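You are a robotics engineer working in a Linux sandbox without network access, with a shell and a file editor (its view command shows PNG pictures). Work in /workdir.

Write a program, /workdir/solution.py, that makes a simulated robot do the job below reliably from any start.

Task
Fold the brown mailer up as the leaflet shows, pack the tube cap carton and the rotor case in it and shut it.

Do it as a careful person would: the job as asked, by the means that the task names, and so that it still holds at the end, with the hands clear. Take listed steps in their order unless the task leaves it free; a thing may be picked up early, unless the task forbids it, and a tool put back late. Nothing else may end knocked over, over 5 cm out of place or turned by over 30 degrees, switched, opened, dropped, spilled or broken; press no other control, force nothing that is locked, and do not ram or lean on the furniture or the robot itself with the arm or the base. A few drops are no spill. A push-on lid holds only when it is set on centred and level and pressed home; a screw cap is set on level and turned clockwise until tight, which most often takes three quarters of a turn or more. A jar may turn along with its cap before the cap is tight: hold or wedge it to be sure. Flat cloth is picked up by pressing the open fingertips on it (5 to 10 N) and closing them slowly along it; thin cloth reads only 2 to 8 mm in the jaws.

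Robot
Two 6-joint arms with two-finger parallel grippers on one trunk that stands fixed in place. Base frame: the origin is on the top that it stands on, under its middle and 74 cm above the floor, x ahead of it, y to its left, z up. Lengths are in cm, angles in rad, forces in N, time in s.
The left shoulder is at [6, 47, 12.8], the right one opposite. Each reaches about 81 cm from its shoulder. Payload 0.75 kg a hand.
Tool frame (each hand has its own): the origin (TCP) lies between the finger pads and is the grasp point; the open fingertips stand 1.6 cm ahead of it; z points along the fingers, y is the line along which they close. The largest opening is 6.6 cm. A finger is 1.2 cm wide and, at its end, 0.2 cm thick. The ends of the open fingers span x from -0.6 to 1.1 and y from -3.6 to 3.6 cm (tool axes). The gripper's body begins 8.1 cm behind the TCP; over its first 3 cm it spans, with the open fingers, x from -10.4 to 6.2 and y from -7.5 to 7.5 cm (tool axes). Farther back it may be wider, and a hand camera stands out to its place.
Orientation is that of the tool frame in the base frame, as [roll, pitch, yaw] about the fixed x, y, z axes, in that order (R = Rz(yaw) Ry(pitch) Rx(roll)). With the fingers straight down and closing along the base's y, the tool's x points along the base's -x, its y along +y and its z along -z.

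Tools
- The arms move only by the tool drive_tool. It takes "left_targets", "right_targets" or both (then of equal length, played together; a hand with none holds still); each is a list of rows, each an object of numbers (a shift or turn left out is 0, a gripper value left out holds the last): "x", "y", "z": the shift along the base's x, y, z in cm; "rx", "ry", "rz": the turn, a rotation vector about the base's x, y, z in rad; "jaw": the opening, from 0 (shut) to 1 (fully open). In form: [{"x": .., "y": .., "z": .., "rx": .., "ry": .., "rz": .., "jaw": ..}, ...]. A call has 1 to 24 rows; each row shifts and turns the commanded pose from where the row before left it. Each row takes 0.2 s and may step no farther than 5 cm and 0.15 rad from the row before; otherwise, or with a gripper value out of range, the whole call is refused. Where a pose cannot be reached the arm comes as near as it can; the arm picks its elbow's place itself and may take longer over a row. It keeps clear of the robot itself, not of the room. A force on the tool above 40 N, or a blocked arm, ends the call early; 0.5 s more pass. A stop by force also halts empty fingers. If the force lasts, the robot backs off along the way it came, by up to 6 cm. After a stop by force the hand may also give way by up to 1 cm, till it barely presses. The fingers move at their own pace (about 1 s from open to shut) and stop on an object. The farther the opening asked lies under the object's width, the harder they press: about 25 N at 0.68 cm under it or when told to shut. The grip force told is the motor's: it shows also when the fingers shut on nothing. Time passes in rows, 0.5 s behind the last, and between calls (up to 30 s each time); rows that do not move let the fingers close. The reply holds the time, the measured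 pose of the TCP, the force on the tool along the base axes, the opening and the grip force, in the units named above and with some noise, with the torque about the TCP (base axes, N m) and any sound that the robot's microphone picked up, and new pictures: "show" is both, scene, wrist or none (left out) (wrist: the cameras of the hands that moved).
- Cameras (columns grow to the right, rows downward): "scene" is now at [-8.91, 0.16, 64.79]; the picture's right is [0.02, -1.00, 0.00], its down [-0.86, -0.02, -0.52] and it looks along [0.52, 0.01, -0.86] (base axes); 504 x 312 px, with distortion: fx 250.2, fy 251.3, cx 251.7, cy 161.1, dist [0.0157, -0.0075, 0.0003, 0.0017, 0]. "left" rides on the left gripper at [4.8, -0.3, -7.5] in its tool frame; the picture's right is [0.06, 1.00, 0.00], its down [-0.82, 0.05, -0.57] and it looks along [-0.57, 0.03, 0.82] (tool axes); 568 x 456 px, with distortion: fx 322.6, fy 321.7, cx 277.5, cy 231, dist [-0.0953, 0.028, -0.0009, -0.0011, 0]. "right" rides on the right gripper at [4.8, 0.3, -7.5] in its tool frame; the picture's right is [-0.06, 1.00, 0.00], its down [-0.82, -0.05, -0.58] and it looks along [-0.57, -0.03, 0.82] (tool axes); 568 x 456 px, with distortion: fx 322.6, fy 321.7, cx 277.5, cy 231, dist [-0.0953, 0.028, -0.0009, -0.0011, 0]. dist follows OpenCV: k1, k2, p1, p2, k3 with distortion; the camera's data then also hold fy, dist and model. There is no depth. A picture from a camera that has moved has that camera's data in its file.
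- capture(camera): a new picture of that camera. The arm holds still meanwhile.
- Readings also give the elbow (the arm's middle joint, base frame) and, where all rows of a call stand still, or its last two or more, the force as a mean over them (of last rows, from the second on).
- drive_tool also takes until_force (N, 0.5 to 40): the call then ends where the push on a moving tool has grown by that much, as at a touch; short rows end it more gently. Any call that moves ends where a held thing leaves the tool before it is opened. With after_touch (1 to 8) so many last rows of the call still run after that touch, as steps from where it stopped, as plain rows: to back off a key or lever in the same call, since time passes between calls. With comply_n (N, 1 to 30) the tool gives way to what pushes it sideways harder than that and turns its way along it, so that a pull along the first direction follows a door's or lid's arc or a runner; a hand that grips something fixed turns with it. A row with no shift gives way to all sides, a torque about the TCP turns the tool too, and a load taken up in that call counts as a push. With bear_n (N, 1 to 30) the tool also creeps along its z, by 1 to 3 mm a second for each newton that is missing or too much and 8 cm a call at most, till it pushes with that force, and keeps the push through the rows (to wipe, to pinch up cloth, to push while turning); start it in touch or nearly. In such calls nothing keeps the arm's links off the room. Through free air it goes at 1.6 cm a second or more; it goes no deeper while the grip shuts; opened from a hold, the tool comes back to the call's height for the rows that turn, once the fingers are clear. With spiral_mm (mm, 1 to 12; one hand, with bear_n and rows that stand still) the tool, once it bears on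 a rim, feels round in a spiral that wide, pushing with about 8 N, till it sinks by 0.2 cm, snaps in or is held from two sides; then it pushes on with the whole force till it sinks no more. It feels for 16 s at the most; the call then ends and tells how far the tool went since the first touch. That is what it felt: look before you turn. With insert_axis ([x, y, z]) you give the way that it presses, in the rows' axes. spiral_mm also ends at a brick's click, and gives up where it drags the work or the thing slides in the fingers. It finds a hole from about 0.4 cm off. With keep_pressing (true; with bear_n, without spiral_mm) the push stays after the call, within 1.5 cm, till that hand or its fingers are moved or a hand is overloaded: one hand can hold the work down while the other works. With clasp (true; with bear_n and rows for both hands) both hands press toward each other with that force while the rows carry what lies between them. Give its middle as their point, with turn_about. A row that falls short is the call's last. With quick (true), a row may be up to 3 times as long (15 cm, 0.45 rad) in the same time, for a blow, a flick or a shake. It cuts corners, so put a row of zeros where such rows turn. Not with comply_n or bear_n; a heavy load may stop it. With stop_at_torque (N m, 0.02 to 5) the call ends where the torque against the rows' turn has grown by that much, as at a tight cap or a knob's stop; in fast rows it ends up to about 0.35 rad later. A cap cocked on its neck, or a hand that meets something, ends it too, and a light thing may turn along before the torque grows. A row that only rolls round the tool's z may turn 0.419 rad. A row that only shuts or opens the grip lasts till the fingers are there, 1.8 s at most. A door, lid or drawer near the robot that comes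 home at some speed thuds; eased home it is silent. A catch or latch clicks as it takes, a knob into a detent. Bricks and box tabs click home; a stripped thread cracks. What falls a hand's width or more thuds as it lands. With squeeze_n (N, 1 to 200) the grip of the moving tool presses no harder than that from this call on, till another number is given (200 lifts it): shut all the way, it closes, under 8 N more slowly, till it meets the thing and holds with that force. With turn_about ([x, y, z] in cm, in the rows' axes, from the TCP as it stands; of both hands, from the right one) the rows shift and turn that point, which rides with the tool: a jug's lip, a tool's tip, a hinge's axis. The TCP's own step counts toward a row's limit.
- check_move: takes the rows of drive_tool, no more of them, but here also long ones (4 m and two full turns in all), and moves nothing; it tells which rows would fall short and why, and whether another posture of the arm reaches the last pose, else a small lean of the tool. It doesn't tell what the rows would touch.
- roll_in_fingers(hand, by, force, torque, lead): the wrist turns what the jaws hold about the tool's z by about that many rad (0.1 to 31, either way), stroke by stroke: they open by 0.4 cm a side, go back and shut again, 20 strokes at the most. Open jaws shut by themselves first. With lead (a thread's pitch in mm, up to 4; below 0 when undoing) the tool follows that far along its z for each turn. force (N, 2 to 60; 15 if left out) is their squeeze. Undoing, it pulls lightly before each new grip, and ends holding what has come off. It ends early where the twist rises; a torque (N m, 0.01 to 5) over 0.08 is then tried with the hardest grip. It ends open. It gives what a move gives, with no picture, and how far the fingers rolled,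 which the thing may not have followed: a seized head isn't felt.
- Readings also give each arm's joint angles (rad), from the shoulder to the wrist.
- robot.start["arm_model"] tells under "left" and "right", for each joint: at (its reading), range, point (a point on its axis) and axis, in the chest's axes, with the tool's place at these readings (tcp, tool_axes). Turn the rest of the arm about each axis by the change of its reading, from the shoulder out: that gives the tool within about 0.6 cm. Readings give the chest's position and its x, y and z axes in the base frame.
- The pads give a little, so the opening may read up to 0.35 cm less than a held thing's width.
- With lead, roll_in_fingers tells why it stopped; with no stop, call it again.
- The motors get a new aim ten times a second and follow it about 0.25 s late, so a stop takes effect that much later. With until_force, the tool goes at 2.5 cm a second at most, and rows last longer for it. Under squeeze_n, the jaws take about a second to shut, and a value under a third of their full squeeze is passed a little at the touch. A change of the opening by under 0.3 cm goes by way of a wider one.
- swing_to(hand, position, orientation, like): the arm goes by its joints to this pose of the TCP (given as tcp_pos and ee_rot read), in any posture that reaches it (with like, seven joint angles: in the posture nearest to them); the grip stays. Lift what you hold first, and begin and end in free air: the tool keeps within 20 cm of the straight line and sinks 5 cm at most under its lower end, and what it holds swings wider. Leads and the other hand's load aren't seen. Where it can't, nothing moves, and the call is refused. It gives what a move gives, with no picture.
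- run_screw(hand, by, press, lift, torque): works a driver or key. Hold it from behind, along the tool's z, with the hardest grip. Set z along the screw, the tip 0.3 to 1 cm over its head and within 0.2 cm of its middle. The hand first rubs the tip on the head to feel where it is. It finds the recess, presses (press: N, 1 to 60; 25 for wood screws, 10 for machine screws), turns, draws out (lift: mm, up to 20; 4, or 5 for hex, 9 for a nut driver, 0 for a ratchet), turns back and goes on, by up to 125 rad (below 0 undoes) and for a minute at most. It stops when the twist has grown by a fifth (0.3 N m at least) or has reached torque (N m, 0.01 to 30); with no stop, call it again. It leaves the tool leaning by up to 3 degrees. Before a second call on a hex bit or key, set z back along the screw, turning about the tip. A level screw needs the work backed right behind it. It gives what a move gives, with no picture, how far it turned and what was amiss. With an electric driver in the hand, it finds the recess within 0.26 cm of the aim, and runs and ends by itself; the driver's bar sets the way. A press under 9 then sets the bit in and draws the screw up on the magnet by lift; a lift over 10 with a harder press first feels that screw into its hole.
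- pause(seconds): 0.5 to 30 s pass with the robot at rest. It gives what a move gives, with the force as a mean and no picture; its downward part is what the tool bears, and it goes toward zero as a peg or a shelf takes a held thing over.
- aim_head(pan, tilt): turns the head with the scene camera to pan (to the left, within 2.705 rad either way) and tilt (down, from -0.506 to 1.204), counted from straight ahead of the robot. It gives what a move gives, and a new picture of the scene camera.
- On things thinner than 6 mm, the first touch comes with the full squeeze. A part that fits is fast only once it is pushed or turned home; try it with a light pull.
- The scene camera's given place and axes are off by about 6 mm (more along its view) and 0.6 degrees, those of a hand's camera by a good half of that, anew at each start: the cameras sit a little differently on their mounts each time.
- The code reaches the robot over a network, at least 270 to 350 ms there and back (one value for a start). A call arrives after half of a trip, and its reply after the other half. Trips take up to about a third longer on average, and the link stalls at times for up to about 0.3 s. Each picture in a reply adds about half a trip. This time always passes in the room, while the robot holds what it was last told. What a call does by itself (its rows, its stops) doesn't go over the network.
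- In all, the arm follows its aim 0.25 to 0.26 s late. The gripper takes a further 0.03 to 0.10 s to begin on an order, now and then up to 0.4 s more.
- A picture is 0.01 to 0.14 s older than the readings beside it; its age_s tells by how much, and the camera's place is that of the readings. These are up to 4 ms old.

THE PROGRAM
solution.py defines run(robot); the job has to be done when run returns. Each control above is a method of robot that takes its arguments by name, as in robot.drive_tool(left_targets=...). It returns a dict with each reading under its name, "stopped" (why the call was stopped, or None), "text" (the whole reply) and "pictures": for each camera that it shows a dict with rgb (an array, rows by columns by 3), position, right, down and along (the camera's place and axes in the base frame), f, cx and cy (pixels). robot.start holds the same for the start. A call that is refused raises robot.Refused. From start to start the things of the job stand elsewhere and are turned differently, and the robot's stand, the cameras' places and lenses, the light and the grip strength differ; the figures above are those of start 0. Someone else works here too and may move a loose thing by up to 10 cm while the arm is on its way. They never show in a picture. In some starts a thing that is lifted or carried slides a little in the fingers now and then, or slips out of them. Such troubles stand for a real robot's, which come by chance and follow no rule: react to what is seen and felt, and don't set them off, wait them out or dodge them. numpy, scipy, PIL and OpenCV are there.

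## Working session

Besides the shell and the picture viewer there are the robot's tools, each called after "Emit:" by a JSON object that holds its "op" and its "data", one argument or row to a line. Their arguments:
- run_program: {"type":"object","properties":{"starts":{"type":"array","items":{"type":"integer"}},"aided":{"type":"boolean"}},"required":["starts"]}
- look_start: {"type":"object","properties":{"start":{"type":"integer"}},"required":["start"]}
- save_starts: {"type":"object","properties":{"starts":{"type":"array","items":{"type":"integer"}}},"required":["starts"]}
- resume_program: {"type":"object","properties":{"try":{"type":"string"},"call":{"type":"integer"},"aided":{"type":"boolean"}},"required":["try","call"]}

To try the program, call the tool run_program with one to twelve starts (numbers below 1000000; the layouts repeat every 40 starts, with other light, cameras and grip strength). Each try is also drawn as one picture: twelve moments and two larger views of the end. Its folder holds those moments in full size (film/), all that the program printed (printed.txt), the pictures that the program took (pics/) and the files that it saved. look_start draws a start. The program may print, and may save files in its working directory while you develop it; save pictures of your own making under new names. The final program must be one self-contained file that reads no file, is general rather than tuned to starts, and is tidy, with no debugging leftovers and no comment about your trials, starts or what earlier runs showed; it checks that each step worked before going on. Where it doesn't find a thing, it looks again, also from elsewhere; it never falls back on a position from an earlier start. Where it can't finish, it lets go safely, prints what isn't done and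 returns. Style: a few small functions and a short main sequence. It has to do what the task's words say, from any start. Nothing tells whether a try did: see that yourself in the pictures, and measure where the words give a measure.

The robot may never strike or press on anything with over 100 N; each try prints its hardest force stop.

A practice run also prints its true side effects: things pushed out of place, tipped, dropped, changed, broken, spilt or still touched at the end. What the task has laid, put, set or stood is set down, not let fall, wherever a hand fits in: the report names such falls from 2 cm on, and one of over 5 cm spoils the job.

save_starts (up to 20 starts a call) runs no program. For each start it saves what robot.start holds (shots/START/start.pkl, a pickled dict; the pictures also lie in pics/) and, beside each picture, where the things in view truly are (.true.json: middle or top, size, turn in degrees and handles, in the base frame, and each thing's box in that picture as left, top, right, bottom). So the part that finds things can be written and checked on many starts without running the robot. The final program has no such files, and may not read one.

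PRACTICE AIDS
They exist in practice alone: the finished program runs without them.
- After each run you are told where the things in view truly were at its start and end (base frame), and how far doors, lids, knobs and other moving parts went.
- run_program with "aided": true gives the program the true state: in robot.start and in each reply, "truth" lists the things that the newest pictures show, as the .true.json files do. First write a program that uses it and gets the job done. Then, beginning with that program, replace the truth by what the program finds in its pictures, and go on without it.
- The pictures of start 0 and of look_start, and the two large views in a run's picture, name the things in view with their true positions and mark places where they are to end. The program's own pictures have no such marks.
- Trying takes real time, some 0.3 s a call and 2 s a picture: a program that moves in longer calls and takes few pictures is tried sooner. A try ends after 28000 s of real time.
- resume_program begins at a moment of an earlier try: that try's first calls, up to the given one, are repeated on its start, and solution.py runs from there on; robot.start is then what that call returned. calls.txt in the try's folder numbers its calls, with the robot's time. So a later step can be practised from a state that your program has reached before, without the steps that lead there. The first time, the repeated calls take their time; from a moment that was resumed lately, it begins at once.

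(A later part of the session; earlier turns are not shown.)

```bash
cd /workdir; cat src/1_model.py src/3_items.py
```

```text
"""Folds the brown mailer as its leaflet shows, packs the carton and the case in it and shuts it.

Lengths are in cm and forces in N. Fold and lean angles are in degrees, joint angles in rad.
Moves are given in the mailer's frame: u towards its front wall, v to the left, z up.
"""
import re
from typing import NamedTuple

import cv2
import numpy as np
from numpy.linalg import norm
from scipy.ndimage import uniform_filter1d
from scipy.spatial.transform import Rotation

U, V, Z = np.eye(3)
SIDE = {'left': 1, 'right': -1}
OTHER = {'left': 'right', 'right': 'left'}


class Trouble(Exception):
    """A step cannot go on as it was planned."""


# ---------------------------------------------------------------- geometry

def cos(degrees):
    return np.cos(np.radians(degrees))


def sin(degrees):
    return np.sin(np.radians(degrees))


def tan(degrees):
    return np.tan(np.radians(degrees))


def unit(vector):
    return np.asarray(vector, float) / norm(vector)


def spin(vector):
    """The rotation matrix of a rotation vector."""
    return cv2.Rodrigues(np.asarray(vector, float))[0]


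def turn(axis, degrees):
    return spin(axis * np.radians(degrees))


def rotvec(rotation):
    return Rotation.from_matrix(rotation).as_rotvec()


def wrap(degrees):
    return (degrees + 180) % 360 - 180


def tool(fingers, jaws):
    """Tool axes with z along `fingers` and y as near to `jaws` as that allows."""
    z = unit(fingers)
    x = unit(np.cross(jaws, z))
    return np.column_stack([x, np.cross(z, x), z])


def lean(forward, leftward, jaws):
    """Tool axes of a hand that points down and leans so many degrees along u and v."""
    return tool([-tan(forward), -tan(leftward), -1], jaws)


class Hinge:
    """A crease through `point`, whose panel lies along `outward` while it is flat."""

    def __init__(self, point, outward):
        self.point, self.outward = np.array(point, float), outward
        self.axis = np.cross(outward, Z)

    def along(self, angle):
        return self.outward * cos(angle) + Z * sin(angle)

    def normal(self, angle):
        return self.along(angle + 90)

    def at(self, angle, radius, above=0.):
        return self.point + radius * self.along(angle) + above * self.normal(angle)

    def hand(self, angle, flip=1, slant=0):
        """Tool axes with the fingers in the panel's plane, pointing at the crease."""
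        return tool(-self.along(angle) - tan(slant) * self.axis, flip * self.normal(angle))


# ---------------------------------------------------------------- the arms

LIMITS = np.array([[-3.05, 3.05], [-1.81, 1.22], [0.035, 3.1], [-3.05, 3.05], [-1.83, 2.19], [-3.05, 3.05]])
FLANGE = np.array([[0., 0, 1], [0, 1, 0], [-1, 0, 0]])
WRIST_TO_TCP = 19.97
TIP = np.array([0, 0, 1.6])
STIFFNESS = np.array([215, 265, 227, 30, 37, 30]) * 100.       # N cm per rad
STICTION = np.array([1.67, 3.45, 7.8, 2.49, 3.11, 2.71]) / 1000  # rad


def shoulder(hand):
    return np.array([6, 47 * SIDE[hand], 12.8])


def chain(hand, q):
    """The tool's place and axes, and a point on each joint's axis and that axis."""
    k, root = -SIDE[hand], shoulder(hand)
    column = spin(Z * k * q[0])
    upper = column @ spin(V * q[1])
    fore = upper @ spin(V * (q[2] - np.pi / 2))
    rolled = fore @ spin(U * k * q[3])
    bent = rolled @ spin(V * q[4])
    elbow = root + upper @ [6, 0, 30]
    wrist = elbow + 30 * fore[:, 0]
    points = np.array([root, root, elbow, wrist, wrist, wrist])
    axes = np.array([k * Z, column[:, 1], column[:, 1], k * fore[:, 0], rolled[:, 1], k * bent[:, 0]])
    return wrist + WRIST_TO_TCP * bent[:, 0], bent @ spin(U * k * q[5]) @ FLANGE, points, axes


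def forward(hand, q):
    return chain(hand, q)[:2]


def jacobian(hand, q, tip):
    place, rotation, points, axes = chain(hand, q)
    return np.vstack([np.cross(axes, place + rotation @ tip - points).T, axes.T])


def inverse(hand, place, rotation, wrist):
    """Joint angles for a tool pose, the wrist bent down (1) or up (-1); None out of reach."""
    k, upper = -SIDE[hand], np.hypot(6, 30)
    x, y, z = place - WRIST_TO_TCP * rotation[:, 2] - shoulder(hand)
    reach = norm([x, y, z])
    if not 7 < reach < upper + 29.7:
        return None
    rise, swivel = np.arctan2(z, np.hypot(x, y)), np.arctan2(y, x)
    q2 = np.pi / 2 - rise - np.arccos((upper ** 2 + reach ** 2 - 900) / (2 * upper * reach)) - np.arctan2(6, 30)
    pitch = np.arccos((900 + reach ** 2 - upper ** 2) / (60 * reach)) - rise
    m = (spin(Z * swivel) @ spin(V * pitch)).T @ rotation @ FLANGE.T
    q = np.array([k * swivel, q2, np.pi / 2 + pitch - q2, k * np.arctan2(wrist * m[1, 0], -wrist * m[2, 0]),
                  wrist * np.arccos(np.clip(m[0, 0], -1, 1)), k * np.arctan2(wrist * m[0, 1], wrist * m[0, 2])])
    return q if np.all((LIMITS[:, 0] <= q) & (q <= LIMITS[:, 1])) else None


def lead(hand, q, way):
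    """How far the soft joints must be aimed beyond q for their sag and their friction."""
    _, rotation, points, axes = chain(hand, q)

    def moment(point):
        return -np.cross(axes, point - points)[:, 2] / 100

    wrist = points[3]
    load = (6.63 * moment(points[2]) * [1, 1, 0, 0, 0, 0] + 12 * moment(wrist) * [1, 1, 1, 0, 0, 0]
            + moment(wrist + 91 * rotation[:, 2] - 7.85 * rotation[:, 0]) - moment(wrist))
    return (way * abs(load) * [0, 1.45, 0, 0, 0, 0] - load * [0, 2.66, 2.44, 7.56, 2.52, 0]) / 1000 + way * STICTION


def read_pose(reply, hand):
    return np.array(reply[f'{hand}_tcp_pos'], float), Rotation.from_euler('xyz', reply[f'{hand}_ee_rot']).as_matrix()


def read_joints(reply, hand):
    """The joint readings, made finer by the reading of the tool's pose."""
    q = np.delete(np.array(reply[f'{hand}_joint angles'], float), 2)
    place, rotation = read_pose(reply, hand)
    near, turned = forward(hand, q)
    scale = np.repeat([1, 20], 3)
    slope = jacobian(hand, q, np.zeros(3)) * scale[:, None]
    miss = np.r_[place - near, rotvec(rotation @ turned.T)] * scale
    return q + np.linalg.solve(slope.T @ slope + np.eye(6), slope.T @ miss)


# ---------------------------------------------------------------- the mailer

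HALF_CARD = 0.15


def blank():
    """Each panel of the flat blank: its parent, its crease and its outline."""
    def mirrored(*half):
        return np.vstack([half, np.array(half)[::-1] * [1, -1]])

    def crease(outward, distance):
        return Hinge(outward * distance + HALF_CARD * Z, outward)

    panels = {'base': (None, None, mirrored((5.16, 8.33), (-5.16, 8.33))),
              'front': ('base', crease(U, 5.16), mirrored((5.16, 8), (11, 8), (11, 1.05))),
              'back': ('base', crease(-U, 5.16), mirrored((-5.16, 8), (-11.02, 8))),
              'lid': ('back', crease(-U, 11.02), mirrored((-11.02, 7.35), (-20.98, 7.35))),
              'flap': ('lid', crease(-U, 20.98), mirrored((-20.98, 6.8), (-24.6, 6.78), (-25.8, 6.2), (-26.3, 5)))}
    ear = np.array([(5.35, 8), (10.8, 8), (10.65, 10.2), (9.2, 12.7), (5.7, 12.7), (5.35, 12.35)])
    wing = [(-11.3, 7.2), (-11.9, 9), (-12.9, 10.3), (-14.2, 11.3), (-15.7, 12.1), (-18.6, 12.1), (-20.4, 7.2)]
    inner = [(4.85, 14.92), (4.55, 20.5), (0.9, 20.5), (0.9, 20.7), (-0.9, 20.7), (-0.9, 20.5), (-4.55, 20.5),
             (-4.85, 14.92)]
    for side, s in SIDE.items():
        for name, parent, distance, outline in (
                ('front ear', 'front', 8, ear),
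                ('back ear', 'back', 8, ear * [-1, 1]),
                ('wing', 'lid', 7.2, wing),
                ('outer', 'base', 8.33, [(5.25, 8.33), (5.25, 14.23), (-5.25, 14.23), (-5.25, 8.33)]),
                ('top', f'{side} outer', 14.23, [(4.85, 14.23), (4.85, 14.92), (-4.85, 14.92), (-4.85, 14.23)]),
                ('inner', f'{side} top', 14.92, inner)):
            panels[f'{side} {name}'] = parent, crease(s * V, distance), np.array(outline) * [1, s]
    return panels


def edge_points(outline):
    """Points along an outline, with the edge's direction at each (zero at the corners)."""
    points, directions = [], []
    for start, end in zip(outline, np.roll(outline, -1, 0)):
        length = norm(end - start)
        for step in np.r_[0, np.arange(0.4, length - 0.3, 0.7)]:
            points.append([*(start + (end - start) * step / length), HALF_CARD])
            directions.append([*((end - start) / length * (step > 0)), 0])
    return np.array(points), np.array(directions)


PANELS = blank()
FOLDS = list(PANELS)[1:]
EDGES = {name: edge_points(outline) for name, (_, _, outline) in PANELS.items()}


def lineage(name):
    """The folds that move a panel."""
    return [] if name == 'base' else lineage(PANELS[name][0]) + [name]


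def named(side='', **angles):
    return {f'{side} {name}'.strip().replace('_', ' '): angle for name, angle in angles.items()}


class Mailer:
    """Where the mailer is believed to lie and how far each crease is folded."""

    def __init__(self):
        self.state = dict.fromkeys(['x', 'y', 'heading'] + FOLDS, 0.)

    def __getitem__(self, name):
        return self.state[name]

    def set(self, side='', **angles):
        self.state.update(named(side, **angles))

    def latched(self, side):
        """A side wall stays upright by itself only once its tab is in the slot."""
        return self[f'{side} outer'] > 80

    @property
    def centre(self):
        return np.array([self['x'], self['y'], 0])

    @property
    def axes(self):
        return turn(Z, self['heading'])

    def to_base(self, point):
        return self.centre + np.asarray(point, float) @ self.axes.T

    def from_base(self, point):
        return (np.asarray(point, float) - self.centre) @ self.axes

    def place(self, name, changes=()):
        """The rotation and the shift that take a panel from the flat blank to where it stands."""
        angles = {**self.state, **dict(changes)}
        rotation, shift = np.eye(3), np.zeros(3)
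        for fold in lineage(name):
            hinge = PANELS[fold][1]
            bend = turn(hinge.axis, angles[fold])
            rotation, shift = rotation @ bend, shift + rotation @ (hinge.point - bend @ hinge.point)
        return rotation, shift

    def on(self, name, u, v, above=0., changes=()):
        """Where the point (u, v) of the flat blank is, `above` its middle layer on the inner side."""
        rotation, shift = self.place(name, changes)
        return rotation @ [u, v, HALF_CARD + above] + shift

    def edges(self):
        """For each panel in the base frame: its edge points, their directions and its normal."""
        found, centre, axes = [], self.centre, self.axes
        for name, (points, directions) in EDGES.items():
            rotation, shift = self.place(name)
            rotation = axes @ rotation
            found.append((points @ rotation.T + axes @ shift + centre, directions @ rotation.T, rotation[:, 2]))
        return found

    def twists(self):
        """The motion (turn, shift of the origin) that one unit of each entry of the state causes."""
        lines = [(Z, self.centre)]
        for name in FOLDS:
            rotation, shift = self.place(name)
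            hinge = PANELS[name][1]
            lines.append((self.axes @ rotation @ hinge.axis, self.to_base(rotation @ hinge.point + shift)))
        turns = np.radians([np.r_[axis, np.cross(point, axis)] for axis, point in lines])
        return np.vstack([np.r_[0, 0, 0, U], np.r_[0, 0, 0, V], turns])


# ---------------------------------------------------------------- the items

SIZES = {'carton': np.array([8.0, 4.8, 1.8]), 'case': np.array([7.2, 4.4, 1.8])}


def grid(*axes):
    return np.stack(np.meshgrid(*axes), -1).reshape(-1, len(axes))


def item_colour(view, name):
    """Where a picture has the item's colour: blue for the case, white or green for the carton."""
    redder, warmer = np.moveaxis(view.tint, -1, 0)
    if name == 'case':
        return np.clip(-warmer / 0.2 - 1, 0, 1)
    return (1 - view.card) * (view.light > 0.25) * (warmer > -0.25) * np.clip(abs(redder) / 0.05 - 0.4, 0, 1)


def item_scores(view, name, colour, poses, gap):
    """How clearly the item's colour ends at its four edges, for each pose (x, y, z of its foot, heading)."""
    half, height = SIZES[name][:2] / 2, SIZES[name][2]
    outward = np.array([1, 1j, -1, -1j])[:, None]
    rim = outward * (np.tile(half, 2)[:, None] + 1j * np.tile(half[::-1], 2)[:, None] * np.linspace(-0.8, 0.8, 7))
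    x, y, foot, heading = poses.T[:, :, None, None]
    turned = np.exp(1j * np.radians(heading))
    rim, outward = x + 1j * y + rim * turned, outward * turned
    z = foot + height * (((complex(*view.origin[:2]) - rim) / outward).real < 0)
    inside, outside = (view.project(np.stack([side.real, side.imag, z], -1))
                       for side in (rim - gap * outward, rim + gap * outward))
    return np.mean((sample(colour, inside) - sample(colour, outside)) * view.shows(outside), axis=(1, 2))


def spot_item(view, name, near=None):
    """The item's score and pose in a picture, anywhere on the table or close to the pose `near`."""
    colour = item_colour(view, name)
    if near is None:
        poses = grid(np.arange(-6., 40), np.arange(-54., 55), [0], [0])
        poses = poses[norm(poses, axis=1) > 12]
        hits = sample(colour, view.project(poses[:, :3] + 1.6 * (Z + np.array([U, V, -U, -V])[:, None]))).mean(0)
        poses = poses[np.argsort(hits > 0.2)[-1500:]]
        trials = [poses + [0, 0, 0, heading] for heading in range(0, 180, 15)]
        near = np.vstack(trials)[np.argmax([item_scores(view, name, colour, part, 0.7) for part in trials])]
    steps = np.arange(-3, 4)
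    for stride in (0.4, 0.2, 0.08):
        poses = near + grid(steps, steps, [0], 12 * steps) * stride
        near = poses[item_scores(view, name, colour, poses, 0.05 + stride).argmax()]
    return item_scores(view, name, colour, near[None], 0.5)[0], near
```

```bash
cd /workdir; cat src/4_moves.py src/5_skills.py
```

```text
# ---------------------------------------------------------------- moving

OPEN = 6.6
FULL_SQUEEZE = 200
ROWS_PER_CALL = 24


class Goal(NamedTuple):
    """A pose of the fingertips, with the opening and the push to have there; None keeps what is."""
    point: np.ndarray = None
    axes: np.ndarray = None
    jaw: float = None
    force: np.ndarray = 0 * Z
    stride: float = 2.


class Arm:
    """What one arm was last told, in its true joint angles."""

    def __init__(self, hand, reply):
        self.hand, self.offsets, self.tip, self.jaw = hand, np.zeros(6), TIP, OPEN
        self.halt(reply)

    def measured(self, reply):
        return read_joints(reply, self.hand) + self.offsets

    def halt(self, reply):
        """Take note of a stop, which leaves the commanded pose only roughly known."""
        self.q, self.way, self.force, self.unsure = self.measured(reply), np.zeros(6), 0 * Z, True
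        self.command = forward(self.hand, self.q - self.offsets + lead(self.hand, self.q, self.way))

    def row(self, q, force, jaw):
        """The row that brings the soft joints to q, with this push at the fingertips."""
        self.way = np.clip(self.way + (q - self.q) / 0.002, -1, 1)
        self.q, self.force, self.jaw = q, force, jaw
        push = force @ jacobian(self.hand, q, self.tip)[:3] / STIFFNESS
        place, rotation = forward(self.hand, q - self.offsets + lead(self.hand, q, self.way) + push)
        shift, twist = place - self.command[0], rotvec(rotation @ self.command[1].T)
        share = 1 / max(1, norm(shift) / 4.95, norm(twist) / 0.149)
        self.command = self.command[0] + share * shift, spin(share * twist) @ self.command[1]
        values = np.r_[share * shift, share * twist, np.clip(jaw / OPEN, 0, 1)]
        return dict(zip(('x', 'y', 'z', 'rx', 'ry', 'rz', 'jaw'), values.tolist()))


class Job:
    """The robot, what is known about the mailer and the items, and moves in the mailer's frame."""

    def __init__(self, robot):
        self.robot, self.reply, self.box = robot, robot.start, Mailer()
        self.sight = Sight(self.box)
        self.arms = {hand: Arm(hand, self.reply) for hand in SIDE}
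        self.packed, self.clicks = {}, 0

    def call(self, control, **arguments):
        try:
            self.reply = getattr(self.robot, control)(**arguments)
        except self.robot.Refused as refusal:
            raise Trouble(f'{control} was refused: {refusal}') from None
        self.clicks += 'click' in self.reply['text']

    def width(self, hand):
        return self.reply[f'{hand}_grip_width']

    def pose(self, hand, measured=False):
        """The fingertips' place and axes as last told, or as measured."""
        arm = self.arms[hand]
        place, rotation = forward(hand, arm.measured(self.reply) if measured else arm.q)
        return self.box.from_base(place + rotation @ arm.tip), self.box.axes.T @ rotation

    def lag(self, hand):
        return self.pose(hand, measured=True)[0] - self.pose(hand)[0]

    def fixed(self, point, axes, jaw=OPEN):
        """The goal for a pose that is given in the base frame."""
        return Goal(self.box.from_base(point), self.box.axes.T @ axes, jaw)

    def joints(self, hand, point, axes, wrist):
        rotation = self.box.axes @ axes
        q = inverse(hand, self.box.to_base(point) - rotation @ self.arms[hand].tip, rotation, wrist)
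        if q is None:
            raise Trouble(f'the {hand} hand cannot reach')
        return q

    def plan(self, hand, goals):
        """The joint angles, push and opening for each row of straight moves through these goals."""
        arm, plan = self.arms[hand], []
        last = Goal(*self.pose(hand), arm.jaw, arm.force @ self.box.axes)
        for goal in goals:
            goal = Goal(*(old if new is None else new for old, new in zip(last, goal)))
            shift, twist, push = goal.point - last.point, rotvec(goal.axes @ last.axes.T), goal.force - last.force
            count = 1 + int(max(norm(shift) / goal.stride, norm(twist) / 0.11, norm(push) / 5))
            for k in np.arange(1, count + 1) / count:
                q = self.joints(hand, last.point + k * shift, spin(k * twist) @ last.axes, np.sign(arm.q[4]))
                plan.append((q, self.box.axes @ (last.force + k * push), last.jaw + k * (goal.jaw - last.jaw)))
            last = goal
        if abs(np.diff([arm.q] + [q for q, _, _ in plan], axis=0)).max() > 0.8:
            raise Trouble(f'the {hand} wrist cannot follow')
        return plan

    def route(self, hand, goal, tip=TIP, wrist=1):
        """A plan that goes by the joints through free air, after a swing where the arm needs one."""
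        arm = self.arms[hand]
        arm.tip = tip
        q = self.joints(hand, goal.point, goal.axes, wrist)
        if arm.unsure or wrist * arm.q[4] < 0:
            self.swing(hand, self.joints(hand, np.maximum(goal.point, [-np.inf, -np.inf, 10]), goal.axes, wrist))
        poses = [forward(hand, between) for between in np.linspace(arm.q, q, 21)]
        count = 1 + int(20 * max(max(norm(b[0] - a[0]) / 4, norm(rotvec(b[1] @ a[1].T)) / 0.13)
                                 for a, b in zip(poses, poses[1:])))
        return [(between, 0 * Z, goal.jaw) for between in np.linspace(arm.q, q, count + 1)[1:]]

    def swing(self, hand, q):
        arm = self.arms[hand]
        place, rotation = forward(hand, q - arm.offsets)
        self.call('swing_to', hand=hand, position=place.tolist(), like=np.insert(q, 2, 0).tolist(),
                  orientation=Rotation.from_matrix(rotation).as_euler('xyz').tolist())
        if self.reply['stopped']:
            self.halt()
            raise Trouble(self.reply['stopped'])
        arm.way, arm.q, arm.command, arm.unsure = np.sign(q - arm.q), q, (place, rotation), False

    def halt(self):
        for arm in self.arms.values():
            arm.halt(self.reply)

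    def play(self, plans, wait=1, show='none', stops=3, **options):
        """Run these hands' plans together. Go on after a harmless stop; raise Trouble after any other."""
        count = max(map(len, plans.values())) + wait
        plans = {hand: plan + plan[-1:] * (count - len(plan)) for hand, plan in plans.items()}
        for first in range(0, count, ROWS_PER_CALL):
            end = first + ROWS_PER_CALL
            rows = {f'{hand}_targets': [self.arms[hand].row(*state) for state in plan[first:end]]
                    for hand, plan in plans.items()}
            self.call('drive_tool', **rows, **options, show=show if end >= count else 'none')
            stopped, cut = self.reply['stopped'], re.search(r'row (\d+).*', self.reply['text'])
            if stopped or cut:
                reached = first + (int(cut[1]) - 1 if cut else 0)
                rest = {hand: plans[hand][reached:] if hand in plans else [(arm.q, arm.force, arm.jaw)]
                        for hand, arm in self.arms.items()}
                self.halt()
                if not stops or (stopped and 'left the tool' not in stopped):
                    raise Trouble(stopped or cut[0])
                return self.play(rest, 1, show, stops - 1, **options)

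    def move(self, hand, *goals, **options):
        self.play({hand: self.plan(hand, goals)}, **options)

    def to_post(self, hand, x, y, z, forward_lean, outward_lean, roll):
        """The route to a pose for looking, which is given for the left hand and mirrored for the right."""
        s = SIDE[hand]
        axes = lean(forward_lean, s * outward_lean, s * U) @ turn(Z, s * roll)
        return self.route(hand, self.fixed([x, s * y, z], axes))

    def look_from(self, *pose):
        self.play({hand: self.to_post(hand, *pose) for hand in SIDE}, 2, 'both')
        return self.sight.views(self.reply)

    def survey(self, folds=()):
        """Take the hands out of the way, and measure where the mailer is and how far these folds stand."""
        self.sight.follow(self.look_from(*LOOKOUT), folds)

    def approach(self, hand, goal, tip=TIP, wrist=1, folds=()):
        """Travel to a goal near the mailer and measure the mailer once more from there."""
        self.play({hand: self.route(hand, goal, tip, wrist)}, 2, 'wrist')
        self.sight.glance(self.sight.views(self.reply), folds)

    def grip(self, hand, least=0.1, most=0.7, force=0 * Z, squeeze=FULL_SQUEEZE):
        """Shut the jaws, and make sure by their width that they hold the right thing."""
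        self.move(hand, Goal(jaw=0, force=force), wait=1, squeeze_n=squeeze)
        if not least < self.width(hand) < most:
            raise Trouble(f'the {hand} hand missed its grip')


# ---------------------------------------------------------------- handling the card

CARD_FRICTION = 0.7
ARM_STIFFNESS = 3.5  # N per cm, sideways


def hold(job, hand, spot, axes, jaw, force=12):
    """Press the mailer down with the fingertips."""
    spot = np.array(spot, float)
    job.approach(hand, Goal(spot + 7 * Z, axes, jaw), TIP - 0.6 * np.sign(axes[2, 0]) * U)
    job.move(hand, Goal(spot + 1.2 * Z), Goal(spot, force=-4 * Z, stride=0.4), Goal(force=-force * Z))
    if abs(job.lag(hand)[2]) > 0.55:
        raise Trouble(f'the {hand} hand did not come down on the card')


def release(job, hand, jaw=None, distance=5, then=5 * Z):
    """Let go where the hand has got to, and draw it back along its fingers."""
    point, axes = job.pose(hand, measured=True)
    back = point - distance * axes[:, 2]
    job.move(hand, Goal(point, axes), Goal(jaw=jaw), Goal(back), Goal(back + then, stride=3), wait=0,
             squeeze_n=FULL_SQUEEZE)


def drag(job, hands, x, heading=0):
    """Slide the mailer to the robot's centre line with the hands that hold it."""
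    box, there = job.box, Mailer()
    there.set(x=x, heading=heading)
    points, axes = zip(*map(job.pose, hands))
    forces = np.array([job.arms[hand].force for hand in hands])

    def slide(target, pulls):
        start, plans = np.array([box['x'], box['y'], box['heading']]), {hand: [] for hand in hands}
        for place in np.linspace(start, target, 3 + int(norm((target - start) * [1, 1, 0.25])))[1:]:
            box.set(**dict(zip(('x', 'y', 'heading'), place)))
            for hand, *pose, force in zip(hands, points, axes, forces + pulls):
                arm = job.arms[hand]
                plans[hand].append((job.joints(hand, *pose, np.sign(arm.q[4])), force, arm.jaw))
        job.play(plans)
        return np.array([box.axes @ job.lag(hand) for hand in hands]) * [1, 1, 0]

    target, ways = np.array([x, 0, heading]), there.to_base(points) - box.to_base(points)
    pulls = CARD_FRICTION * (-forces[:, 2:]).clip(0) * ways / norm(ways, axis=1, keepdims=True).clip(1)
    lags = slide(target, pulls)
    if abs(lags).max() > 0.6:
        lags = slide(target, pulls - ARM_STIFFNESS * lags)
    slide(target + lags.mean(0), 0)


def crease(job, hand, edge, outward, length, flip, fold, squeeze=9.5):
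    """Start a fold: one fingertip holds the card down while the other one lifts its edge."""
    jaw, press = min(OPEN, length + 0.9), -1.48 * squeeze * Z
    spot = edge - (jaw - 0.66) * outward + 0.3 * Z

    def tilted(angle):
        return turn(np.cross(outward, Z), angle) @ tool(-Z, -flip * outward)

    # Touching down with each fingertip in turn tells the tilt at which the outer one is as low as it can be.
    job.approach(hand, Goal(spot + 5 * Z, tilted(-5.5), jaw), TIP + flip * jaw / 2 * V)
    job.move(hand, Goal(spot + Z), Goal(spot, force=-5 * Z, stride=0.4), wait=2)
    point, axes = job.pose(hand, measured=True)
    job.move(hand, Goal(axes=tilted(1), force=-8 * Z), wait=2)
    step = point[2] - flip * jaw * axes[2, 1] - job.pose(hand, measured=True)[0][2]
    level = np.degrees(step / jaw) - 0.1
    # The width of the grip tells how far from the crease the inner fingertip stands.
    for tries_left in (3, 2, 1, 0):
        job.move(hand, Goal(spot, tilted(level), force=press), wait=0)
        job.grip(hand, length - 0.9, jaw + 0.2, press, squeeze)
        miss = job.width(hand) - length + 0.02
        if abs(miss) < 0.13 or not tries_left:
            break
        above, spot = spot + 0.5 * Z, spot + 0.7 * miss * outward
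        job.move(hand, Goal(jaw=jaw, force=-8 * Z), Goal(above), Goal(spot + 0.5 * Z))
    job.arms[hand].tip = TIP + flip * job.width(hand) / 2 * V
    spot = job.pose(hand)[0] + job.lag(hand) * [1, 1, 0]
    job.move(hand, *[Goal(spot, tilted(level + angle), force=press) for angle in np.r_[0.6, 1.5, 3:fold + 1:4]])
    job.move(hand, Goal(jaw=min(OPEN, job.width(hand) + 0.5), force=press), Goal(spot + 0.3 * Z),
             Goal(spot + 2 * Z - 1.5 * tilted(fold)[:, 2]), Goal(spot + 8 * Z, tilted(20)),
             wait=0, squeeze_n=FULL_SQUEEZE)


def scoop(job, hand, panel, hinge, length, angle, flip, slant=0, wrist=1):
    """Get one finger under a barely raised panel, with the hand at `angle`, and pinch it up to that angle."""
    axes = hinge.hand(angle, flip, slant)

    def entry(back):
        under_edge = hinge.at(job.box[panel], length, -HALF_CARD) - 0.45 * hinge.normal(angle)
        depth = min(2.3, (under_edge[2] - 0.15 - 0.2 * cos(angle)) / sin(angle) - 0.6 * abs(sin(slant)))
        jaw = depth * tan(angle - job.box[panel]) + 1.5
        point = under_edge - depth * hinge.along(angle) + jaw / 2 * hinge.normal(angle)
        return Goal(point - back * axes[:, 2], axes, jaw), depth / cos(angle - job.box[panel])

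    def squeezed(fold):
        gap = depth * sin(angle - fold)
        point = hinge.at(fold, length - depth) - gap / 2 * hinge.normal(angle)
        return Goal(point, jaw=gap + 0.3, force=-2 * Z * (fold > job.box[panel]), stride=1)

    job.approach(hand, entry(4)[0], wrist=wrist, folds=[panel])
    inside, depth = entry(0)
    job.move(hand, entry(3)[0], inside._replace(stride=1))
    job.move(hand, *map(squeezed, np.linspace(job.box[panel], angle, 6)), wait=0)
    job.box.state[panel] = angle
    job.grip(hand, force=-2 * Z)


def pinch(job, hand, panel, spot, fingers, flip, jaw=3.2, distance=7, wrist=1):
    """Take a raised panel between the jaws; `spot` and `fingers` are given on the flat blank."""
    def at(back):
        axes = job.box.place(panel)[0] @ tool(fingers, flip * Z)
        return Goal(job.box.on(panel, *spot) - back * axes[:, 2], axes, jaw)

    job.approach(hand, at(distance), wrist=wrist, folds=lineage(panel))
    job.move(hand, at(distance - 1), at(0), wait=0)
    job.grip(hand)


def carry(job, hand, panel, stages, forces=0 * Z):
    """Move the hand that grips a panel so that its innermost folds pass through these stages."""
    box, stages = job.box, np.reshape(stages, (len(stages), -1))
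    folds = lineage(panel)[-stages.shape[1]:]
    (point, axes), (rotation, shift) = job.pose(hand), box.place(panel)
    point, axes = (point - shift) @ rotation, rotation.T @ axes
    last, goals = np.r_[[box[fold] for fold in folds], job.arms[hand].force @ box.axes], []
    for stage in np.hstack([stages, np.broadcast_to(forces, (len(stages), 3))]):
        for between in np.linspace(last, stage, 2 + int(abs(stage - last)[:-3].max() / 6.2))[1:]:
            box.state.update(zip(folds, between))
            rotation, shift = box.place(panel)
            goals.append(Goal(rotation @ point + shift, rotation @ axes, force=between[-3:]))
        last = stage
    job.move(hand, *goals)
    if job.width(hand) < 0.1:
        raise Trouble(f'the {panel} slipped out of the {hand} hand')


def hold_side(job, hand):
    """Hold the mailer by this hand's side: on the flat wall, or on top of the finished one."""
    s = SIDE[hand]
    if job.box.latched(hand):
        hold(job, hand, [0, 7.9 * s, 6.2], lean(0, 35 * s, s * U), 6)
    else:
        hold(job, hand, [0, 11.5 * s, 0.3], lean(0, 30 * s, s * U), OPEN)


def pinch_front(job, hand):
    s = SIDE[hand]
    pinch(job, hand, 'front', (9, 2.8 * s), [-cos(35), -s * sin(35), 0], -s, jaw=3)


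def hold_front(job, hand):
    pinch_front(job, hand)
    carry(job, hand, 'front', [91], -8 * Z)
```

```bash
cd /workdir; cat src/6_steps.py
```

```text
# ---------------------------------------------------------------- the steps

FLAT_X, LIFTING_X, UPRIGHT_X = 22, 31.8, 25.5  # the mailer's middle before, while and after its lid is lifted
LOOKOUT = (29, 21, 19, 0, 30, 0)
CALIBRATION_POSES = [LOOKOUT, (25, 16, 16, -29, 35, 117), (18, 21, 12, -24, 29, 83), (15, 17, 12, 39, -9, 7),
                     (18, 18, 10, 22, 46, -124), (15, 15, 10, -27, 20, -88), (25, 22, 10, 19, 38, 134)]


def calibrate(job):
    """Find the mailer, and from its outline the true poses of the cameras and the hands."""
    job.call('aim_head', pan=0, tilt=1.15)
    for _ in range(3):
        if job.sight.calibrate(job.look_from(*pose) for pose in CALIBRATION_POSES):
            break
    else:
        raise Trouble('the flat mailer was not found')
    for hand, arm in job.arms.items():
        arm.offsets = job.sight.errors[CAMERA_SLOTS[hand]][:6]
        arm.q = arm.q + arm.offsets
    job.survey()


def square_up(job):
    """Drag the mailer to where the work on it is within reach, in strokes if it has far to turn."""
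    box = job.box
    x, slack = (UPRIGHT_X, 1.5) if box['back'] > 45 else (LIFTING_X, 1) if box['front'] > 61 else (FLAT_X, 1.5)
    for _ in range(6):
        heading = box.state['heading'] = wrap(box['heading'])
        half_raised = any(20 < box[f'{side} outer'] < 80 for side in SIDE)
        if half_raised or max(abs(heading) / 4, abs(box['x'] - x), abs(box['y'])) < slack:
            return
        stroke, yaw = np.clip(heading, -64, 64), np.clip(heading, -32, 32) - heading
        hands = ['right'] if box.latched('left') else list(SIDE)
        for hand in hands:
            if box.latched('left'):
                pinch_front(job, hand)
            else:
                spot = [min(0, 29.5 - max(x, box['x'])), (10 if yaw else 11.5) * SIDE[hand], 0.3]
                hold(job, hand, turn(Z, yaw) @ spot, turn(Z, yaw) @ lean(20, 20 * SIDE[hand], SIDE[hand] * U), 0, 8)
        drag(job, hands, x if stroke == heading else min(box['x'], 14), heading - stroke)
        for hand in hands:
            release(job, hand, 3 * box.latched('left'))
        job.survey()
    raise Trouble('the mailer does not come to its place')


def crease_inner_wall(job, hand):
    s = SIDE[hand]
    crease(job, hand, np.array([2.5, 20.5 * s, 0]), s * V, 5.58, -s, 47)
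    job.box.set(hand, inner=20)


def crease_front_wall(job, hand):
    crease(job, hand, np.array([11.14, -3, 0]), U, 5.75, 1, 51, squeeze=13)
    job.box.set(front=19)


def fold_front_wall(job, hand):
    """Card springs back, so each fold is taken well past upright, and more than once."""
    scoop(job, hand, 'front', Hinge([5.16, -3, HALF_CARD], U), 5.84, 50, 1, slant=20)
    carry(job, hand, 'front', [135, 80, 135, 80, 135, 78], -6 * Z)
    release(job, hand, 3)


def crease_wing(job, hand):
    crease(job, hand, np.array([-16.8, 12.1, 0]), V, 4.9, -1, 43)
    job.box.set(hand, wing=18)


def fold_back_wall(job, hand):
    """Lift the lid by its wing, which brings the back wall up, and bend the lid back out of the way."""
    holder, wall, lying = OTHER[hand], PANELS['back'][1], job.box['back'] < 45
    if lying:
        hold(job, holder, [-1.9, 0, 0.3], lean(22, 0, V), OPEN)
    if job.box['back'] < 15:
        scoop(job, hand, 'left wing', Hinge([-16.5, 7.2, HALF_CARD], V), 4.9, 43, 1, slant=-5, wrist=-1)
        carry(job, hand, 'left wing', [(25, 0, 22)], 3 * wall.normal(25))
    else:
        pinch(job, hand, 'left wing', (-16.5, 10), [sin(5), -cos(5), 0], 1, wrist=-1)
    if lying:
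        carry(job, hand, 'left wing', [(55, 0, 8)], 3 * wall.normal(55))
        drag(job, [holder, hand], UPRIGHT_X + 1)
        carry(job, hand, 'left wing', [(85, 0, 0), (42, 0, 0)], [3 * U, 0 * U])
        release(job, holder, distance=7, then=2 * U - 5 * V + 3 * Z)
    hold(job, holder, [1.3, -13.3, 0.3], lean(0, -42, -U), 5)
    carry(job, hand, 'left wing', [(70, 0, 0), (128, 0, 0), (135, -45, 0), (152, -70, 0), (76, -30, 0)],
          [3 * U - 3 * Z, -4 * Z, -2.5 * U - 11 * Z, -2.5 * U - 9 * Z, -Z])
    release(job, hand, 3, 4.5, then=5 * U + 4 * Z)
    release(job, holder)


def fold_ears(job, hand):
    s = SIDE[hand]
    hold_side(job, OTHER[hand])
    for wall, way, slant in (('back', -1, 26), ('front', 1, 12)):
        ear = f'{hand} {wall} ear'
        if job.box[ear] < 65:
            pinch(job, hand, ear, (8 * way, 11.6 * s), [-way * cos(slant), -s * sin(slant), 0], -s * way)
            carry(job, hand, ear, [146, 82, 146, 82, 146, 86])
            release(job, hand, 2.5, then=5 * Z + 5 * s * V)
    release(job, OTHER[hand])


def raise_side(job, hand):
    """Stand the side wall up, then grip it lower down to break the stiff crease along its top."""
    s, inner = SIDE[hand], f'{hand} inner'
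    wall = Hinge([1.5, 8.33 * s, HALF_CARD], s * V)
    hold_side(job, OTHER[hand])
    if job.box[f'{hand} outer'] < 30:
        scoop(job, hand, inner, Hinge([2, 14.92 * s, HALF_CARD], s * V), 5.58, 50, -s)
        carry(job, hand, inner, [(45, 0, 30), (90, 0, 20), (46, 0, 20)], [2 * wall.normal(45), -2 * s * V, 0 * Z])
        release(job, hand, 4.6, 4, then=0 * Z)
    else:
        job.approach(hand, Goal(wall.at(job.box[f'{hand} outer'], 15, 1.1), wall.hand(job.box[f'{hand} outer'], -s), 4.6))
    angle = job.box[f'{hand} outer']
    job.move(hand, Goal(wall.at(angle, 13, 1.1), wall.hand(angle, -s)), Goal(wall.at(angle, 6.14, 1.1), stride=1))
    job.move(hand, Goal(wall.at(angle, 6.14, 0.6), jaw=2.5, stride=0.2),
             Goal(wall.at(angle, 6.14), jaw=0.3, stride=0.2), wait=0)
    job.grip(hand, most=1.0)
    job.box.set(hand, top=0, inner=0)
    carry(job, hand, inner, [(29, 52, 0), (9, 121, 0), (45, 58, 0)], [-wall.normal(29), -2 * wall.normal(9), 0 * Z])
    release(job, hand, 4.6, 7, then=2 * Z)
    job.box.set(hand, outer=37, top=52, inner=16)
    release(job, OTHER[hand])


def ear_grip(box, side):
    """The goal that sets two fingertips on the sloping top edges of this side's ears."""
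    s = SIDE[side]
    front, back = box.on(f'{side} front ear', 9.64, 12 * s), box.on(f'{side} back ear', -9.64, 12 * s)
    return Goal((front + back) / 2, lean(0, 15 * s, s * U), min(OPEN, front[0] - back[0] - 0.2))


def draw_walls_up(job, hand):
    """Pull the two ears under this hand together, which stands the front and back walls upright."""
    goals = []
    for front, back, force in np.linspace((job.box['front'], job.box['back'], 5), (92, 90, 10), 9):
        job.box.set(front=front, back=back)
        goals.append(ear_grip(job.box, hand)._replace(force=-force * Z))
    job.move(hand, *goals)


def straddle(box, side, outer, top, inner, radius, tilt, play):
    """The goal with one fingertip on the inner wall and the other one outside the outer wall."""
    s = SIDE[side]
    box.set(side, outer=outer, top=top, inner=inner)
    wall, axes = PANELS[f'{side} outer'][1], lean(0, tilt * s, V)
    point, across = box.on(f'{side} inner', 0, s * (14.92 + radius), -HALF_CARD), s * axes[:, 1]
    jaw = min(OPEN, (wall.at(outer, 0, -HALF_CARD) - point) @ wall.normal(outer) / (across @ wall.normal(outer)) + play)
    return Goal(point + across * jaw / 2, axes, jaw)


def between(stages, count):
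    """Evenly spaced rows from each stage to the next."""
    return [row for start, end in zip(stages, stages[1:]) for row in np.linspace(start, end, count + 1)[1:]]


def roll_side(job, hand):
    """Roll the inner wall over the ears and press its tab into the slot."""
    box, s, holder = job.box, SIDE[hand], OTHER[hand]
    braced, clicks = not box.latched(holder), job.clicks
    if braced:
        grip = ear_grip(box, holder)
        job.approach(holder, grip._replace(point=grip.point + 5 * Z), folds=['front', 'back'])
        grip = ear_grip(box, holder)
        job.move(holder, grip._replace(point=grip.point + 0.8 * Z), grip._replace(force=-4 * Z, stride=0.3))
    else:
        hold_side(job, holder)
    stages = [(box[f'{hand} outer'], box[f'{hand} top'], box[f'{hand} inner'], 3.5, 55, 2.2), (55, 66, 20, 3.5, 55, 2.2),
              (63, 66, 22, 3.6, 47, 0.4), (88, 66, 26, 4, 28, 0), (91, 80, 30, 4, 25, 0), (91, 85, 55, 4, 20, 0),
              (91, 85, 72, 4.2, 10, 0), (91, 80, 92, 4.6, 0, 0)]
    first = straddle(box, hand, *stages[0])
    job.approach(hand, first._replace(point=first.point + 2 * s * V + 4 * Z))
    job.move(hand, Goal(first.point + 1.2 * s * V), *[straddle(box, hand, *row) for row in between(stages[:4], 6)])
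    if braced:
        draw_walls_up(job, holder)
    job.move(hand, *[straddle(box, hand, *row) for row in between(stages[3:], 6)])
    box.set(hand, outer=90, top=90, inner=90)
    latch(job, hand, clicks)
    release(job, holder, distance=7)


def latch(job, hand, clicks):
    """Squeeze the double wall, rock it, stroke it down and press on its top, till its tab clicks home."""
    s = SIDE[hand]
    foot, ridge = np.array([0, 8 * s, 1.5]), np.array([0, 7.9 * s, 6.2])
    rocking = [Goal(axes=lean(0, -8 * s, V), force=-8 * Z), Goal(axes=lean(0, -16 * s, V), force=-8 * Z)]
    stroking = [Goal(foot, lean(0, 0, V), 1.6), Goal(foot + 1.5 * Z), Goal(jaw=0), Goal(), Goal(),
                Goal(foot, force=-22 * Z, stride=0.3)]
    for goals, squeeze in (([Goal(foot, lean(0, 0, V), 0, -3 * Z, 1)], FULL_SQUEEZE), (rocking[:1], FULL_SQUEEZE),
                           (rocking[1:], FULL_SQUEEZE), (stroking, 11), (rocking, FULL_SQUEEZE)):
        if job.clicks == clicks:
            job.move(hand, *goals, wait=3, squeeze_n=squeeze)
    job.move(hand, Goal(foot, lean(0, 0, V), 1.5), Goal(jaw=3), Goal(foot + 7 * Z), wait=0, squeeze_n=FULL_SQUEEZE)
    if job.clicks == clicks:
        job.move(hand, Goal(jaw=0), Goal(ridge + 0.8 * Z), Goal(ridge, force=-4 * Z, stride=0.3),
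                 Goal(force=-12 * Z), wait=2)
    release(job, hand, distance=3)


def fold_flap(job, hand):
    hold_front(job, OTHER[hand])
    pinch(job, hand, 'flap', (-24, 5), [sin(15), -cos(15), 0], 1, jaw=5, distance=10, wrist=-1)
    carry(job, hand, 'flap', [128, 66])
    release(job, hand, 2.5, 9, then=3 * V)
    release(job, OTHER[hand], 3)


def fold_wing(job, hand):
    """Turn the wing a little by hand, then push it round and squeeze it flat against the lid."""
    box, s, wing = job.box, SIDE[hand], f'{hand} wing'
    hinge = Hinge([-15.5, 7.2 * s, HALF_CARD], s * V)

    def behind(angle, gap=0.):
        yaw, (rotation, shift) = np.interp(angle, [0, 110], [35, 0]), box.place('lid')
        across = hinge.normal(-yaw)
        point = hinge.at(angle, 3.8, -np.interp(angle, [40, 110], [0.35, 0.15]) - gap)
        jaw = max(0, point[2] + np.interp(angle, [80, 130], [1, 0]))
        axes = tool(-hinge.along(-yaw) + tan(25) * U, s * across)
        return Goal(rotation @ (point - jaw / 2 * across) + shift, rotation @ axes, jaw)

    hold_front(job, OTHER[hand])
    if box[wing] < 14:
        pinch(job, hand, wing, (-16.8, 10.3 * s), [cos(27), -s * sin(27), 0], s, jaw=4)
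        carry(job, hand, wing, [50, 21])
        release(job, hand, 2.5, 6, then=6 * s * V)
    first = behind(box[wing], 1.5)
    job.approach(hand, first._replace(point=first.point - 7 * first.axes[:, 2]), wrist=-1, folds=lineage(wing))
    job.move(hand, behind(box[wing], 1.5), *map(behind, np.linspace(box[wing], 170, 18)))
    job.move(hand, *map(behind, np.linspace(160, 90, 7)), wait=0)
    box.set(hand, wing=95)
    release(job, hand, distance=8, then=3 * s * V)
    release(job, OTHER[hand], 3)


def shut_lid(job, hand):
    """Bring the lid over with one finger behind it, while the other one steers the flap inside the front wall."""
    box, s, holder = job.box, SIDE[hand], OTHER[hand]

    def steer(lid, flap, tilt):
        box.set(lid=lid, flap=flap)
        axes, outside = lean(tilt, 8 * s, U - 0.2 * s * V), -box.place('lid')[0][:, 2]
        point, across = box.on('flap', -23.98, s, -HALF_CARD), axes[:, 1]
        jaw = np.clip(((point - box.on('lid', -18, 0, -HALF_CARD)) @ outside + 0.1) / (across @ outside), 2.5, 5)
        return Goal(point - jaw / 2 * across, axes, jaw, np.clip(lid / 50, 0, 1) * (-2 * U - 4.5 * Z))

    def press(lid, tilt, jaw):
        box.set(lid=lid)
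        axes = lean(tilt, 8 * s, U - 0.2 * s * V)
        return Goal(box.on('lid', -17.8, s, -HALF_CARD) + jaw / 2 * axes[:, 1], axes, jaw, -4 * Z)

    hold(job, holder, [0, -8.15 * s, 6.2], lean(0, -48 * s, V), 0, force=15)
    stages = [(max(lid, min(box['lid'], 50)), flap, tilt) for lid, flap, tilt in
              ((box['lid'], box['flap'], -5), (0, 72, 0), (25, 82, 0), (40, 100, 10), (48, 118, 22), (60, 120, 30), (70, 116, 32))]
    first = steer(*stages[0])
    job.approach(hand, Goal(first.point - 6 * first.axes[:, 2], first.axes, first.jaw))
    job.move(hand, *[steer(*row) for row in [stages[0]] + between(stages, 7)])
    if job.lag(hand)[2] > 1:
        raise Trouble('the flap did not go in')
    job.move(hand, *[press(*row) for row in between([(70, 32, job.arms[hand].jaw), (92, 8, 5.6)], 8)],
             Goal(force=-10 * Z))
    box.set(lid=90, flap=90)
    release(job, hand)
    release(job, holder)
```

```bash
cd /workdir; cat src/7_packing.py src/8_main.py; cat runs/070_start36/printed.txt | head; ls runs/070_start36
```

```text
# ---------------------------------------------------------------- picking and packing

SEARCH_POSES = [LOOKOUT, (22, 32, 27, 0, -10, 0), (26, 22, 24, 0, 10, 100), (14, 20, 26, 0, -10, 180)]
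COLUMNS, BERTHS = np.array([[0, 0], shoulder('left')[:2], shoulder('right')[:2]]), np.array([10, 13.5, 13.5])
HAND_CORNERS = np.array([[0, 7.5, -11], [0, -7.5, -11], [6.2, 0, -10], [-10.4, 0, -13]])
ITEM_SQUEEZE = 15


def find_items(job, *names):
    """These items' poses (x, y, z of the foot, heading), looked for from one place after another."""
    best = dict.fromkeys(names, (0, None))
    for pose in SEARCH_POSES:
        for view in job.look_from(*pose):
            best = {name: max(best[name], spot_item(view, name), key=lambda found: found[0]) for name in names}
        if all(score > 0.65 for score, _ in best.values()):
            break
    for name, (score, _) in best.items():
        if score < 0.45:
            raise Trouble(f'the {name} was not found')
    return [place for _, place in best.values()]


def item_grip(place, rise=0.):
    """The fingertips' point and axes, in the base frame, for holding an item at this pose."""
    return place[:3] + (0.65 + rise) * Z, turn(Z, place[3]) @ lean(15, 0, V)


def room(hand, place):
    """How much room the robot's own columns leave the hand at this grip; negative where it cannot get there."""
    point, axes = item_grip(place)
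    if any(inverse(hand, point + rise * Z - axes @ TIP, axes, 1) is None for rise in (0, 9)):
        return -np.inf
    return np.min(norm((point + HAND_CORNERS @ axes.T)[:, None, :2] - COLUMNS, axis=2) - BERTHS)


def pull_clear(job, hand, place):
    """Slide an item away from the nearest column with the fingertips on its top."""
    pull = 6 * np.r_[unit(min(place[:2] - COLUMNS, key=norm)), 0, 0]
    place = max((np.r_[place[:3], heading] for heading in range(-180, 180, 15)),
                key=lambda pose: min(room(hand, pose), room(hand, pose + pull)))
    top, end = (job.fixed(*item_grip(pose, 1.15), jaw=1.5) for pose in (place, place + pull))
    job.play({hand: job.route(hand, top._replace(point=top.point + 8 * Z))}, 0)
    job.move(hand, Goal(top.point + Z), Goal(top.point, force=-4 * Z, stride=0.3),
             Goal(end.point, force=-4 * Z, stride=0.8))
    release(job, hand)


def pick(job, name, place):
    """Lift the item by its long sides. Returns the hand and the pose at which the item lay."""
    hand = 'left' if place[1] > 0 else 'right'
    for _ in range(3):
        headings = sorted(wrap(place[3] + np.array([0, 180])), key=abs)
        place = max((np.r_[place[:3], heading] for heading in headings), key=lambda grip: min(room(hand, grip), 0))
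        if room(hand, place) >= 0:
            break
        pull_clear(job, hand, place)
        place, = find_items(job, name)
    job.play({hand: job.route(hand, job.fixed(*item_grip(place, 9)))}, 2, 'wrist')
    score, place = spot_item(job.sight.views(job.reply)[0], name, place)
    if score < 0.45:
        raise Trouble(f'the {name} is not where it was')
    grip = job.fixed(*item_grip(place))
    job.move(hand, grip._replace(point=grip.point + 3.5 * Z), grip._replace(stride=0.8), wait=0)
    job.grip(hand, SIZES[name][1] - 0.6, SIZES[name][1] + 0.4, squeeze=ITEM_SQUEEZE)
    job.move(hand, Goal(grip.point + 3 * Z, stride=0.8), wait=0)
    return hand, place


def put(job, hand, name, place, over=3):
    """Lower the held item onto this pose from `over` cm above it, and let go once it stands."""
    grip = job.fixed(*item_grip(place), jaw=0)
    job.move(hand, grip._replace(point=grip.point + over * Z), Goal(grip.point + Z, stride=1.2),
             Goal(grip.point, force=-3 * Z, stride=0.3))
    if job.width(hand) < SIZES[name][1] - 0.8:
        raise Trouble(f'the {name} slipped out of the {hand} hand')
    if job.lag(hand)[2] > 0.9:
        job.move(hand, Goal(grip.point + over * Z))
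        return False
    job.move(hand, Goal(job.pose(hand, measured=True)[0]), Goal(jaw=job.width(hand) + 0.8), wait=2)
    job.move(hand, Goal(grip.point + 3 * Z, stride=1), Goal(grip.point + 11 * Z), wait=2, show='wrist',
             squeeze_n=FULL_SQUEEZE)
    return True


def carry_low(job, hand, place):
    job.play({hand: job.route(hand, job.fixed(*item_grip(place, 3), jaw=0))}, 0)


def swept(box):
    """Points (x, y) that the blank's edge passes on its way to the station and beyond it."""
    start = np.array([box['x'], box['y'], wrap(box['heading'])])
    turned = [[min(start[0], 14), 0, np.clip(start[2], -64, 64)]] if abs(start[2]) > 64 else []
    ghost, points = Mailer(), [[LIFTING_X - 16.5, 21, 0]]
    for x, y, heading in between([start, *turned, [FLAT_X, 0, 0], [LIFTING_X, 0, 0]], 8):
        ghost.set(x=x, y=y, heading=heading)
        points += [edge[0][::3] for edge in ghost.edges()]
    return np.vstack(points)[:, :2]


def make_room(job):
    """Set aside the items that lie where the blank or the hands have to pass."""
    places, way = find_items(job, *SIZES), swept(job.box)
    for i, name in enumerate(SIZES):
        place, other = places[i], places[1 - i]
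        if norm(way - place[:2], axis=1).min() < 6.5:
            spots = grid(np.arange(0., 27), np.sign(place[1]) * np.arange(20., 39))
            gaps = [norm(spots[:, None] - points, axis=2).min(1) - least
                    for points, least in ((way, 8.5), (COLUMNS, 21.5), (other[None, :2], 11))]
            best = np.argmax(np.min(gaps, axis=0).clip(max=0) - 0.02 * norm(spots - place[:2], axis=1))
            hand, _ = pick(job, name, place)
            places[i] = np.r_[spots[best], 0, 0]
            carry_low(job, hand, places[i])
            put(job, hand, name, places[i])
            job.survey()


def pack(job, name):
    """Lay the item lengthwise on the mailer's floor, beside the other one."""
    box = job.box
    hand, origin = pick(job, name, *find_items(job, name))
    side = -sum(job.packed.values()) or SIDE[hand]
    inside = np.r_[box.to_base([-0.3, side * (5.6 - 0.63 * SIZES[name][1]), 0.3]), box['heading']]
    beside = np.r_[box.to_base([1, 16 * SIDE[hand], 0]), box['heading']]
    job.move(hand, Goal(job.pose(hand)[0] + max(0, 10 - origin[0]) * U), wait=0)
    carry_low(job, hand, beside)
    job.move(hand, Goal(box.from_base(beside[:3]) + 8.3 * Z), wait=0)
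    if not put(job, hand, name, inside, over=7.4):
        job.move(hand, Goal(box.from_base(beside[:3]) + 8.3 * Z), wait=0)
        carry_low(job, hand, origin)
        put(job, hand, name, origin)
        raise Trouble(f'the {name} did not go down into the mailer')
    if spot_item(job.sight.views(job.reply)[0], name, inside)[0] < 0.3:
        raise Trouble(f'the {name} is not seen in the mailer')
    job.packed[name] = side


# ---------------------------------------------------------------- the job

# What to do, with which hand or item, and how far it must leave the folds bent at least (0: only measure).
STEPS = [
    *[(crease_inner_wall, hand, named(hand, inner=13)) for hand in SIDE],
    (crease_front_wall, 'right', named(front=13)),
    (fold_front_wall, 'right', named(front=62)),
    (crease_wing, 'left', named(left_wing=12)),
    (fold_back_wall, 'left', named(back=65, lid=-20, left_wing=0)),
    *[(fold_ears, hand, named(hand, back_ear=65, front_ear=65, wing=0)) for hand in SIDE],
    *[step for hand in SIDE for step in ((raise_side, hand, named(hand, outer=25, top=30, inner=0)),
                                         (roll_side, hand, named(hand, outer=80, top=0, inner=0)))],
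    (fold_flap, 'left', named(flap=50)),
    *[(fold_wing, hand, named(hand, wing=80)) for hand in SIDE],
    *[(pack, name, {}) for name in SIZES],
    (shut_lid, 'right', named(lid=80, flap=0)),
]


def let_go(job):
    """Open both hands where they are and draw them back."""
    for hand in SIDE:
        try:
            release(job, hand, min(OPEN, job.width(hand) + 2), 3)
        except Trouble as trouble:
            print(f'The {hand} hand could not draw back: {trouble}.')


def attempt(job, step, subject, least):
    """Do one step and check it by eye; where it goes wrong, let go, look again and repeat it."""
    for _ in range(4):
        before = dict(job.box.state)
        try:
            if job.box['back'] < 45:
                make_room(job)
            square_up(job)
            step(job, subject)
            job.survey(list(least))
            if all(job.box[fold] * np.sign(angle) >= abs(angle) for fold, angle in least.items()):
                return
            print(f'{step.__name__} ({subject}) did not take.')
        except Trouble as trouble:
            print(f'{step.__name__} ({subject}): {trouble}.')
            let_go(job)
            job.box.state.update({fold: before[fold] for fold in FOLDS})
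            job.survey(list(least))
    raise Trouble(f'{step.__name__} ({subject}) failed four times')


def run(robot):
    job, remaining = Job(robot), list(STEPS)
    try:
        calibrate(job)
        while remaining:
            attempt(job, *remaining[0])
            remaining.pop(0)
        print('The mailer is folded, packed and shut.')
    except Trouble as trouble:
        let_go(job)
        print(f'Stopped: {trouble}. Not done:', ', '.join(f'{step.__name__} ({what})' for step, what, _ in remaining))
calls.txt
film
film.png
log.txt
pics
printed.txt
snap031.pkl
snap032.pkl
snap033.pkl
snap034.pkl
snap035.pkl
snap036.pkl
snap037.pkl
snap038.pkl
snap039.pkl
snap040.pkl
snap041.pkl
snap042.pkl
snap043.pkl
snap044.pkl
snap045.pkl
snap046.pkl
snap047.pkl
snap048.pkl
snap049.pkl
snap050.pkl
snap051.pkl
snap052.pkl
snap053.pkl
snap054.pkl
snap055.pkl
snap056.pkl
snap057.pkl
snap058.pkl
snap059.pkl
snap060.pkl
snap061.pkl
snap062.pkl
snap063.pkl
snap064.pkl
snap065.pkl
snap066.pkl
solution.py
state.pkl
```

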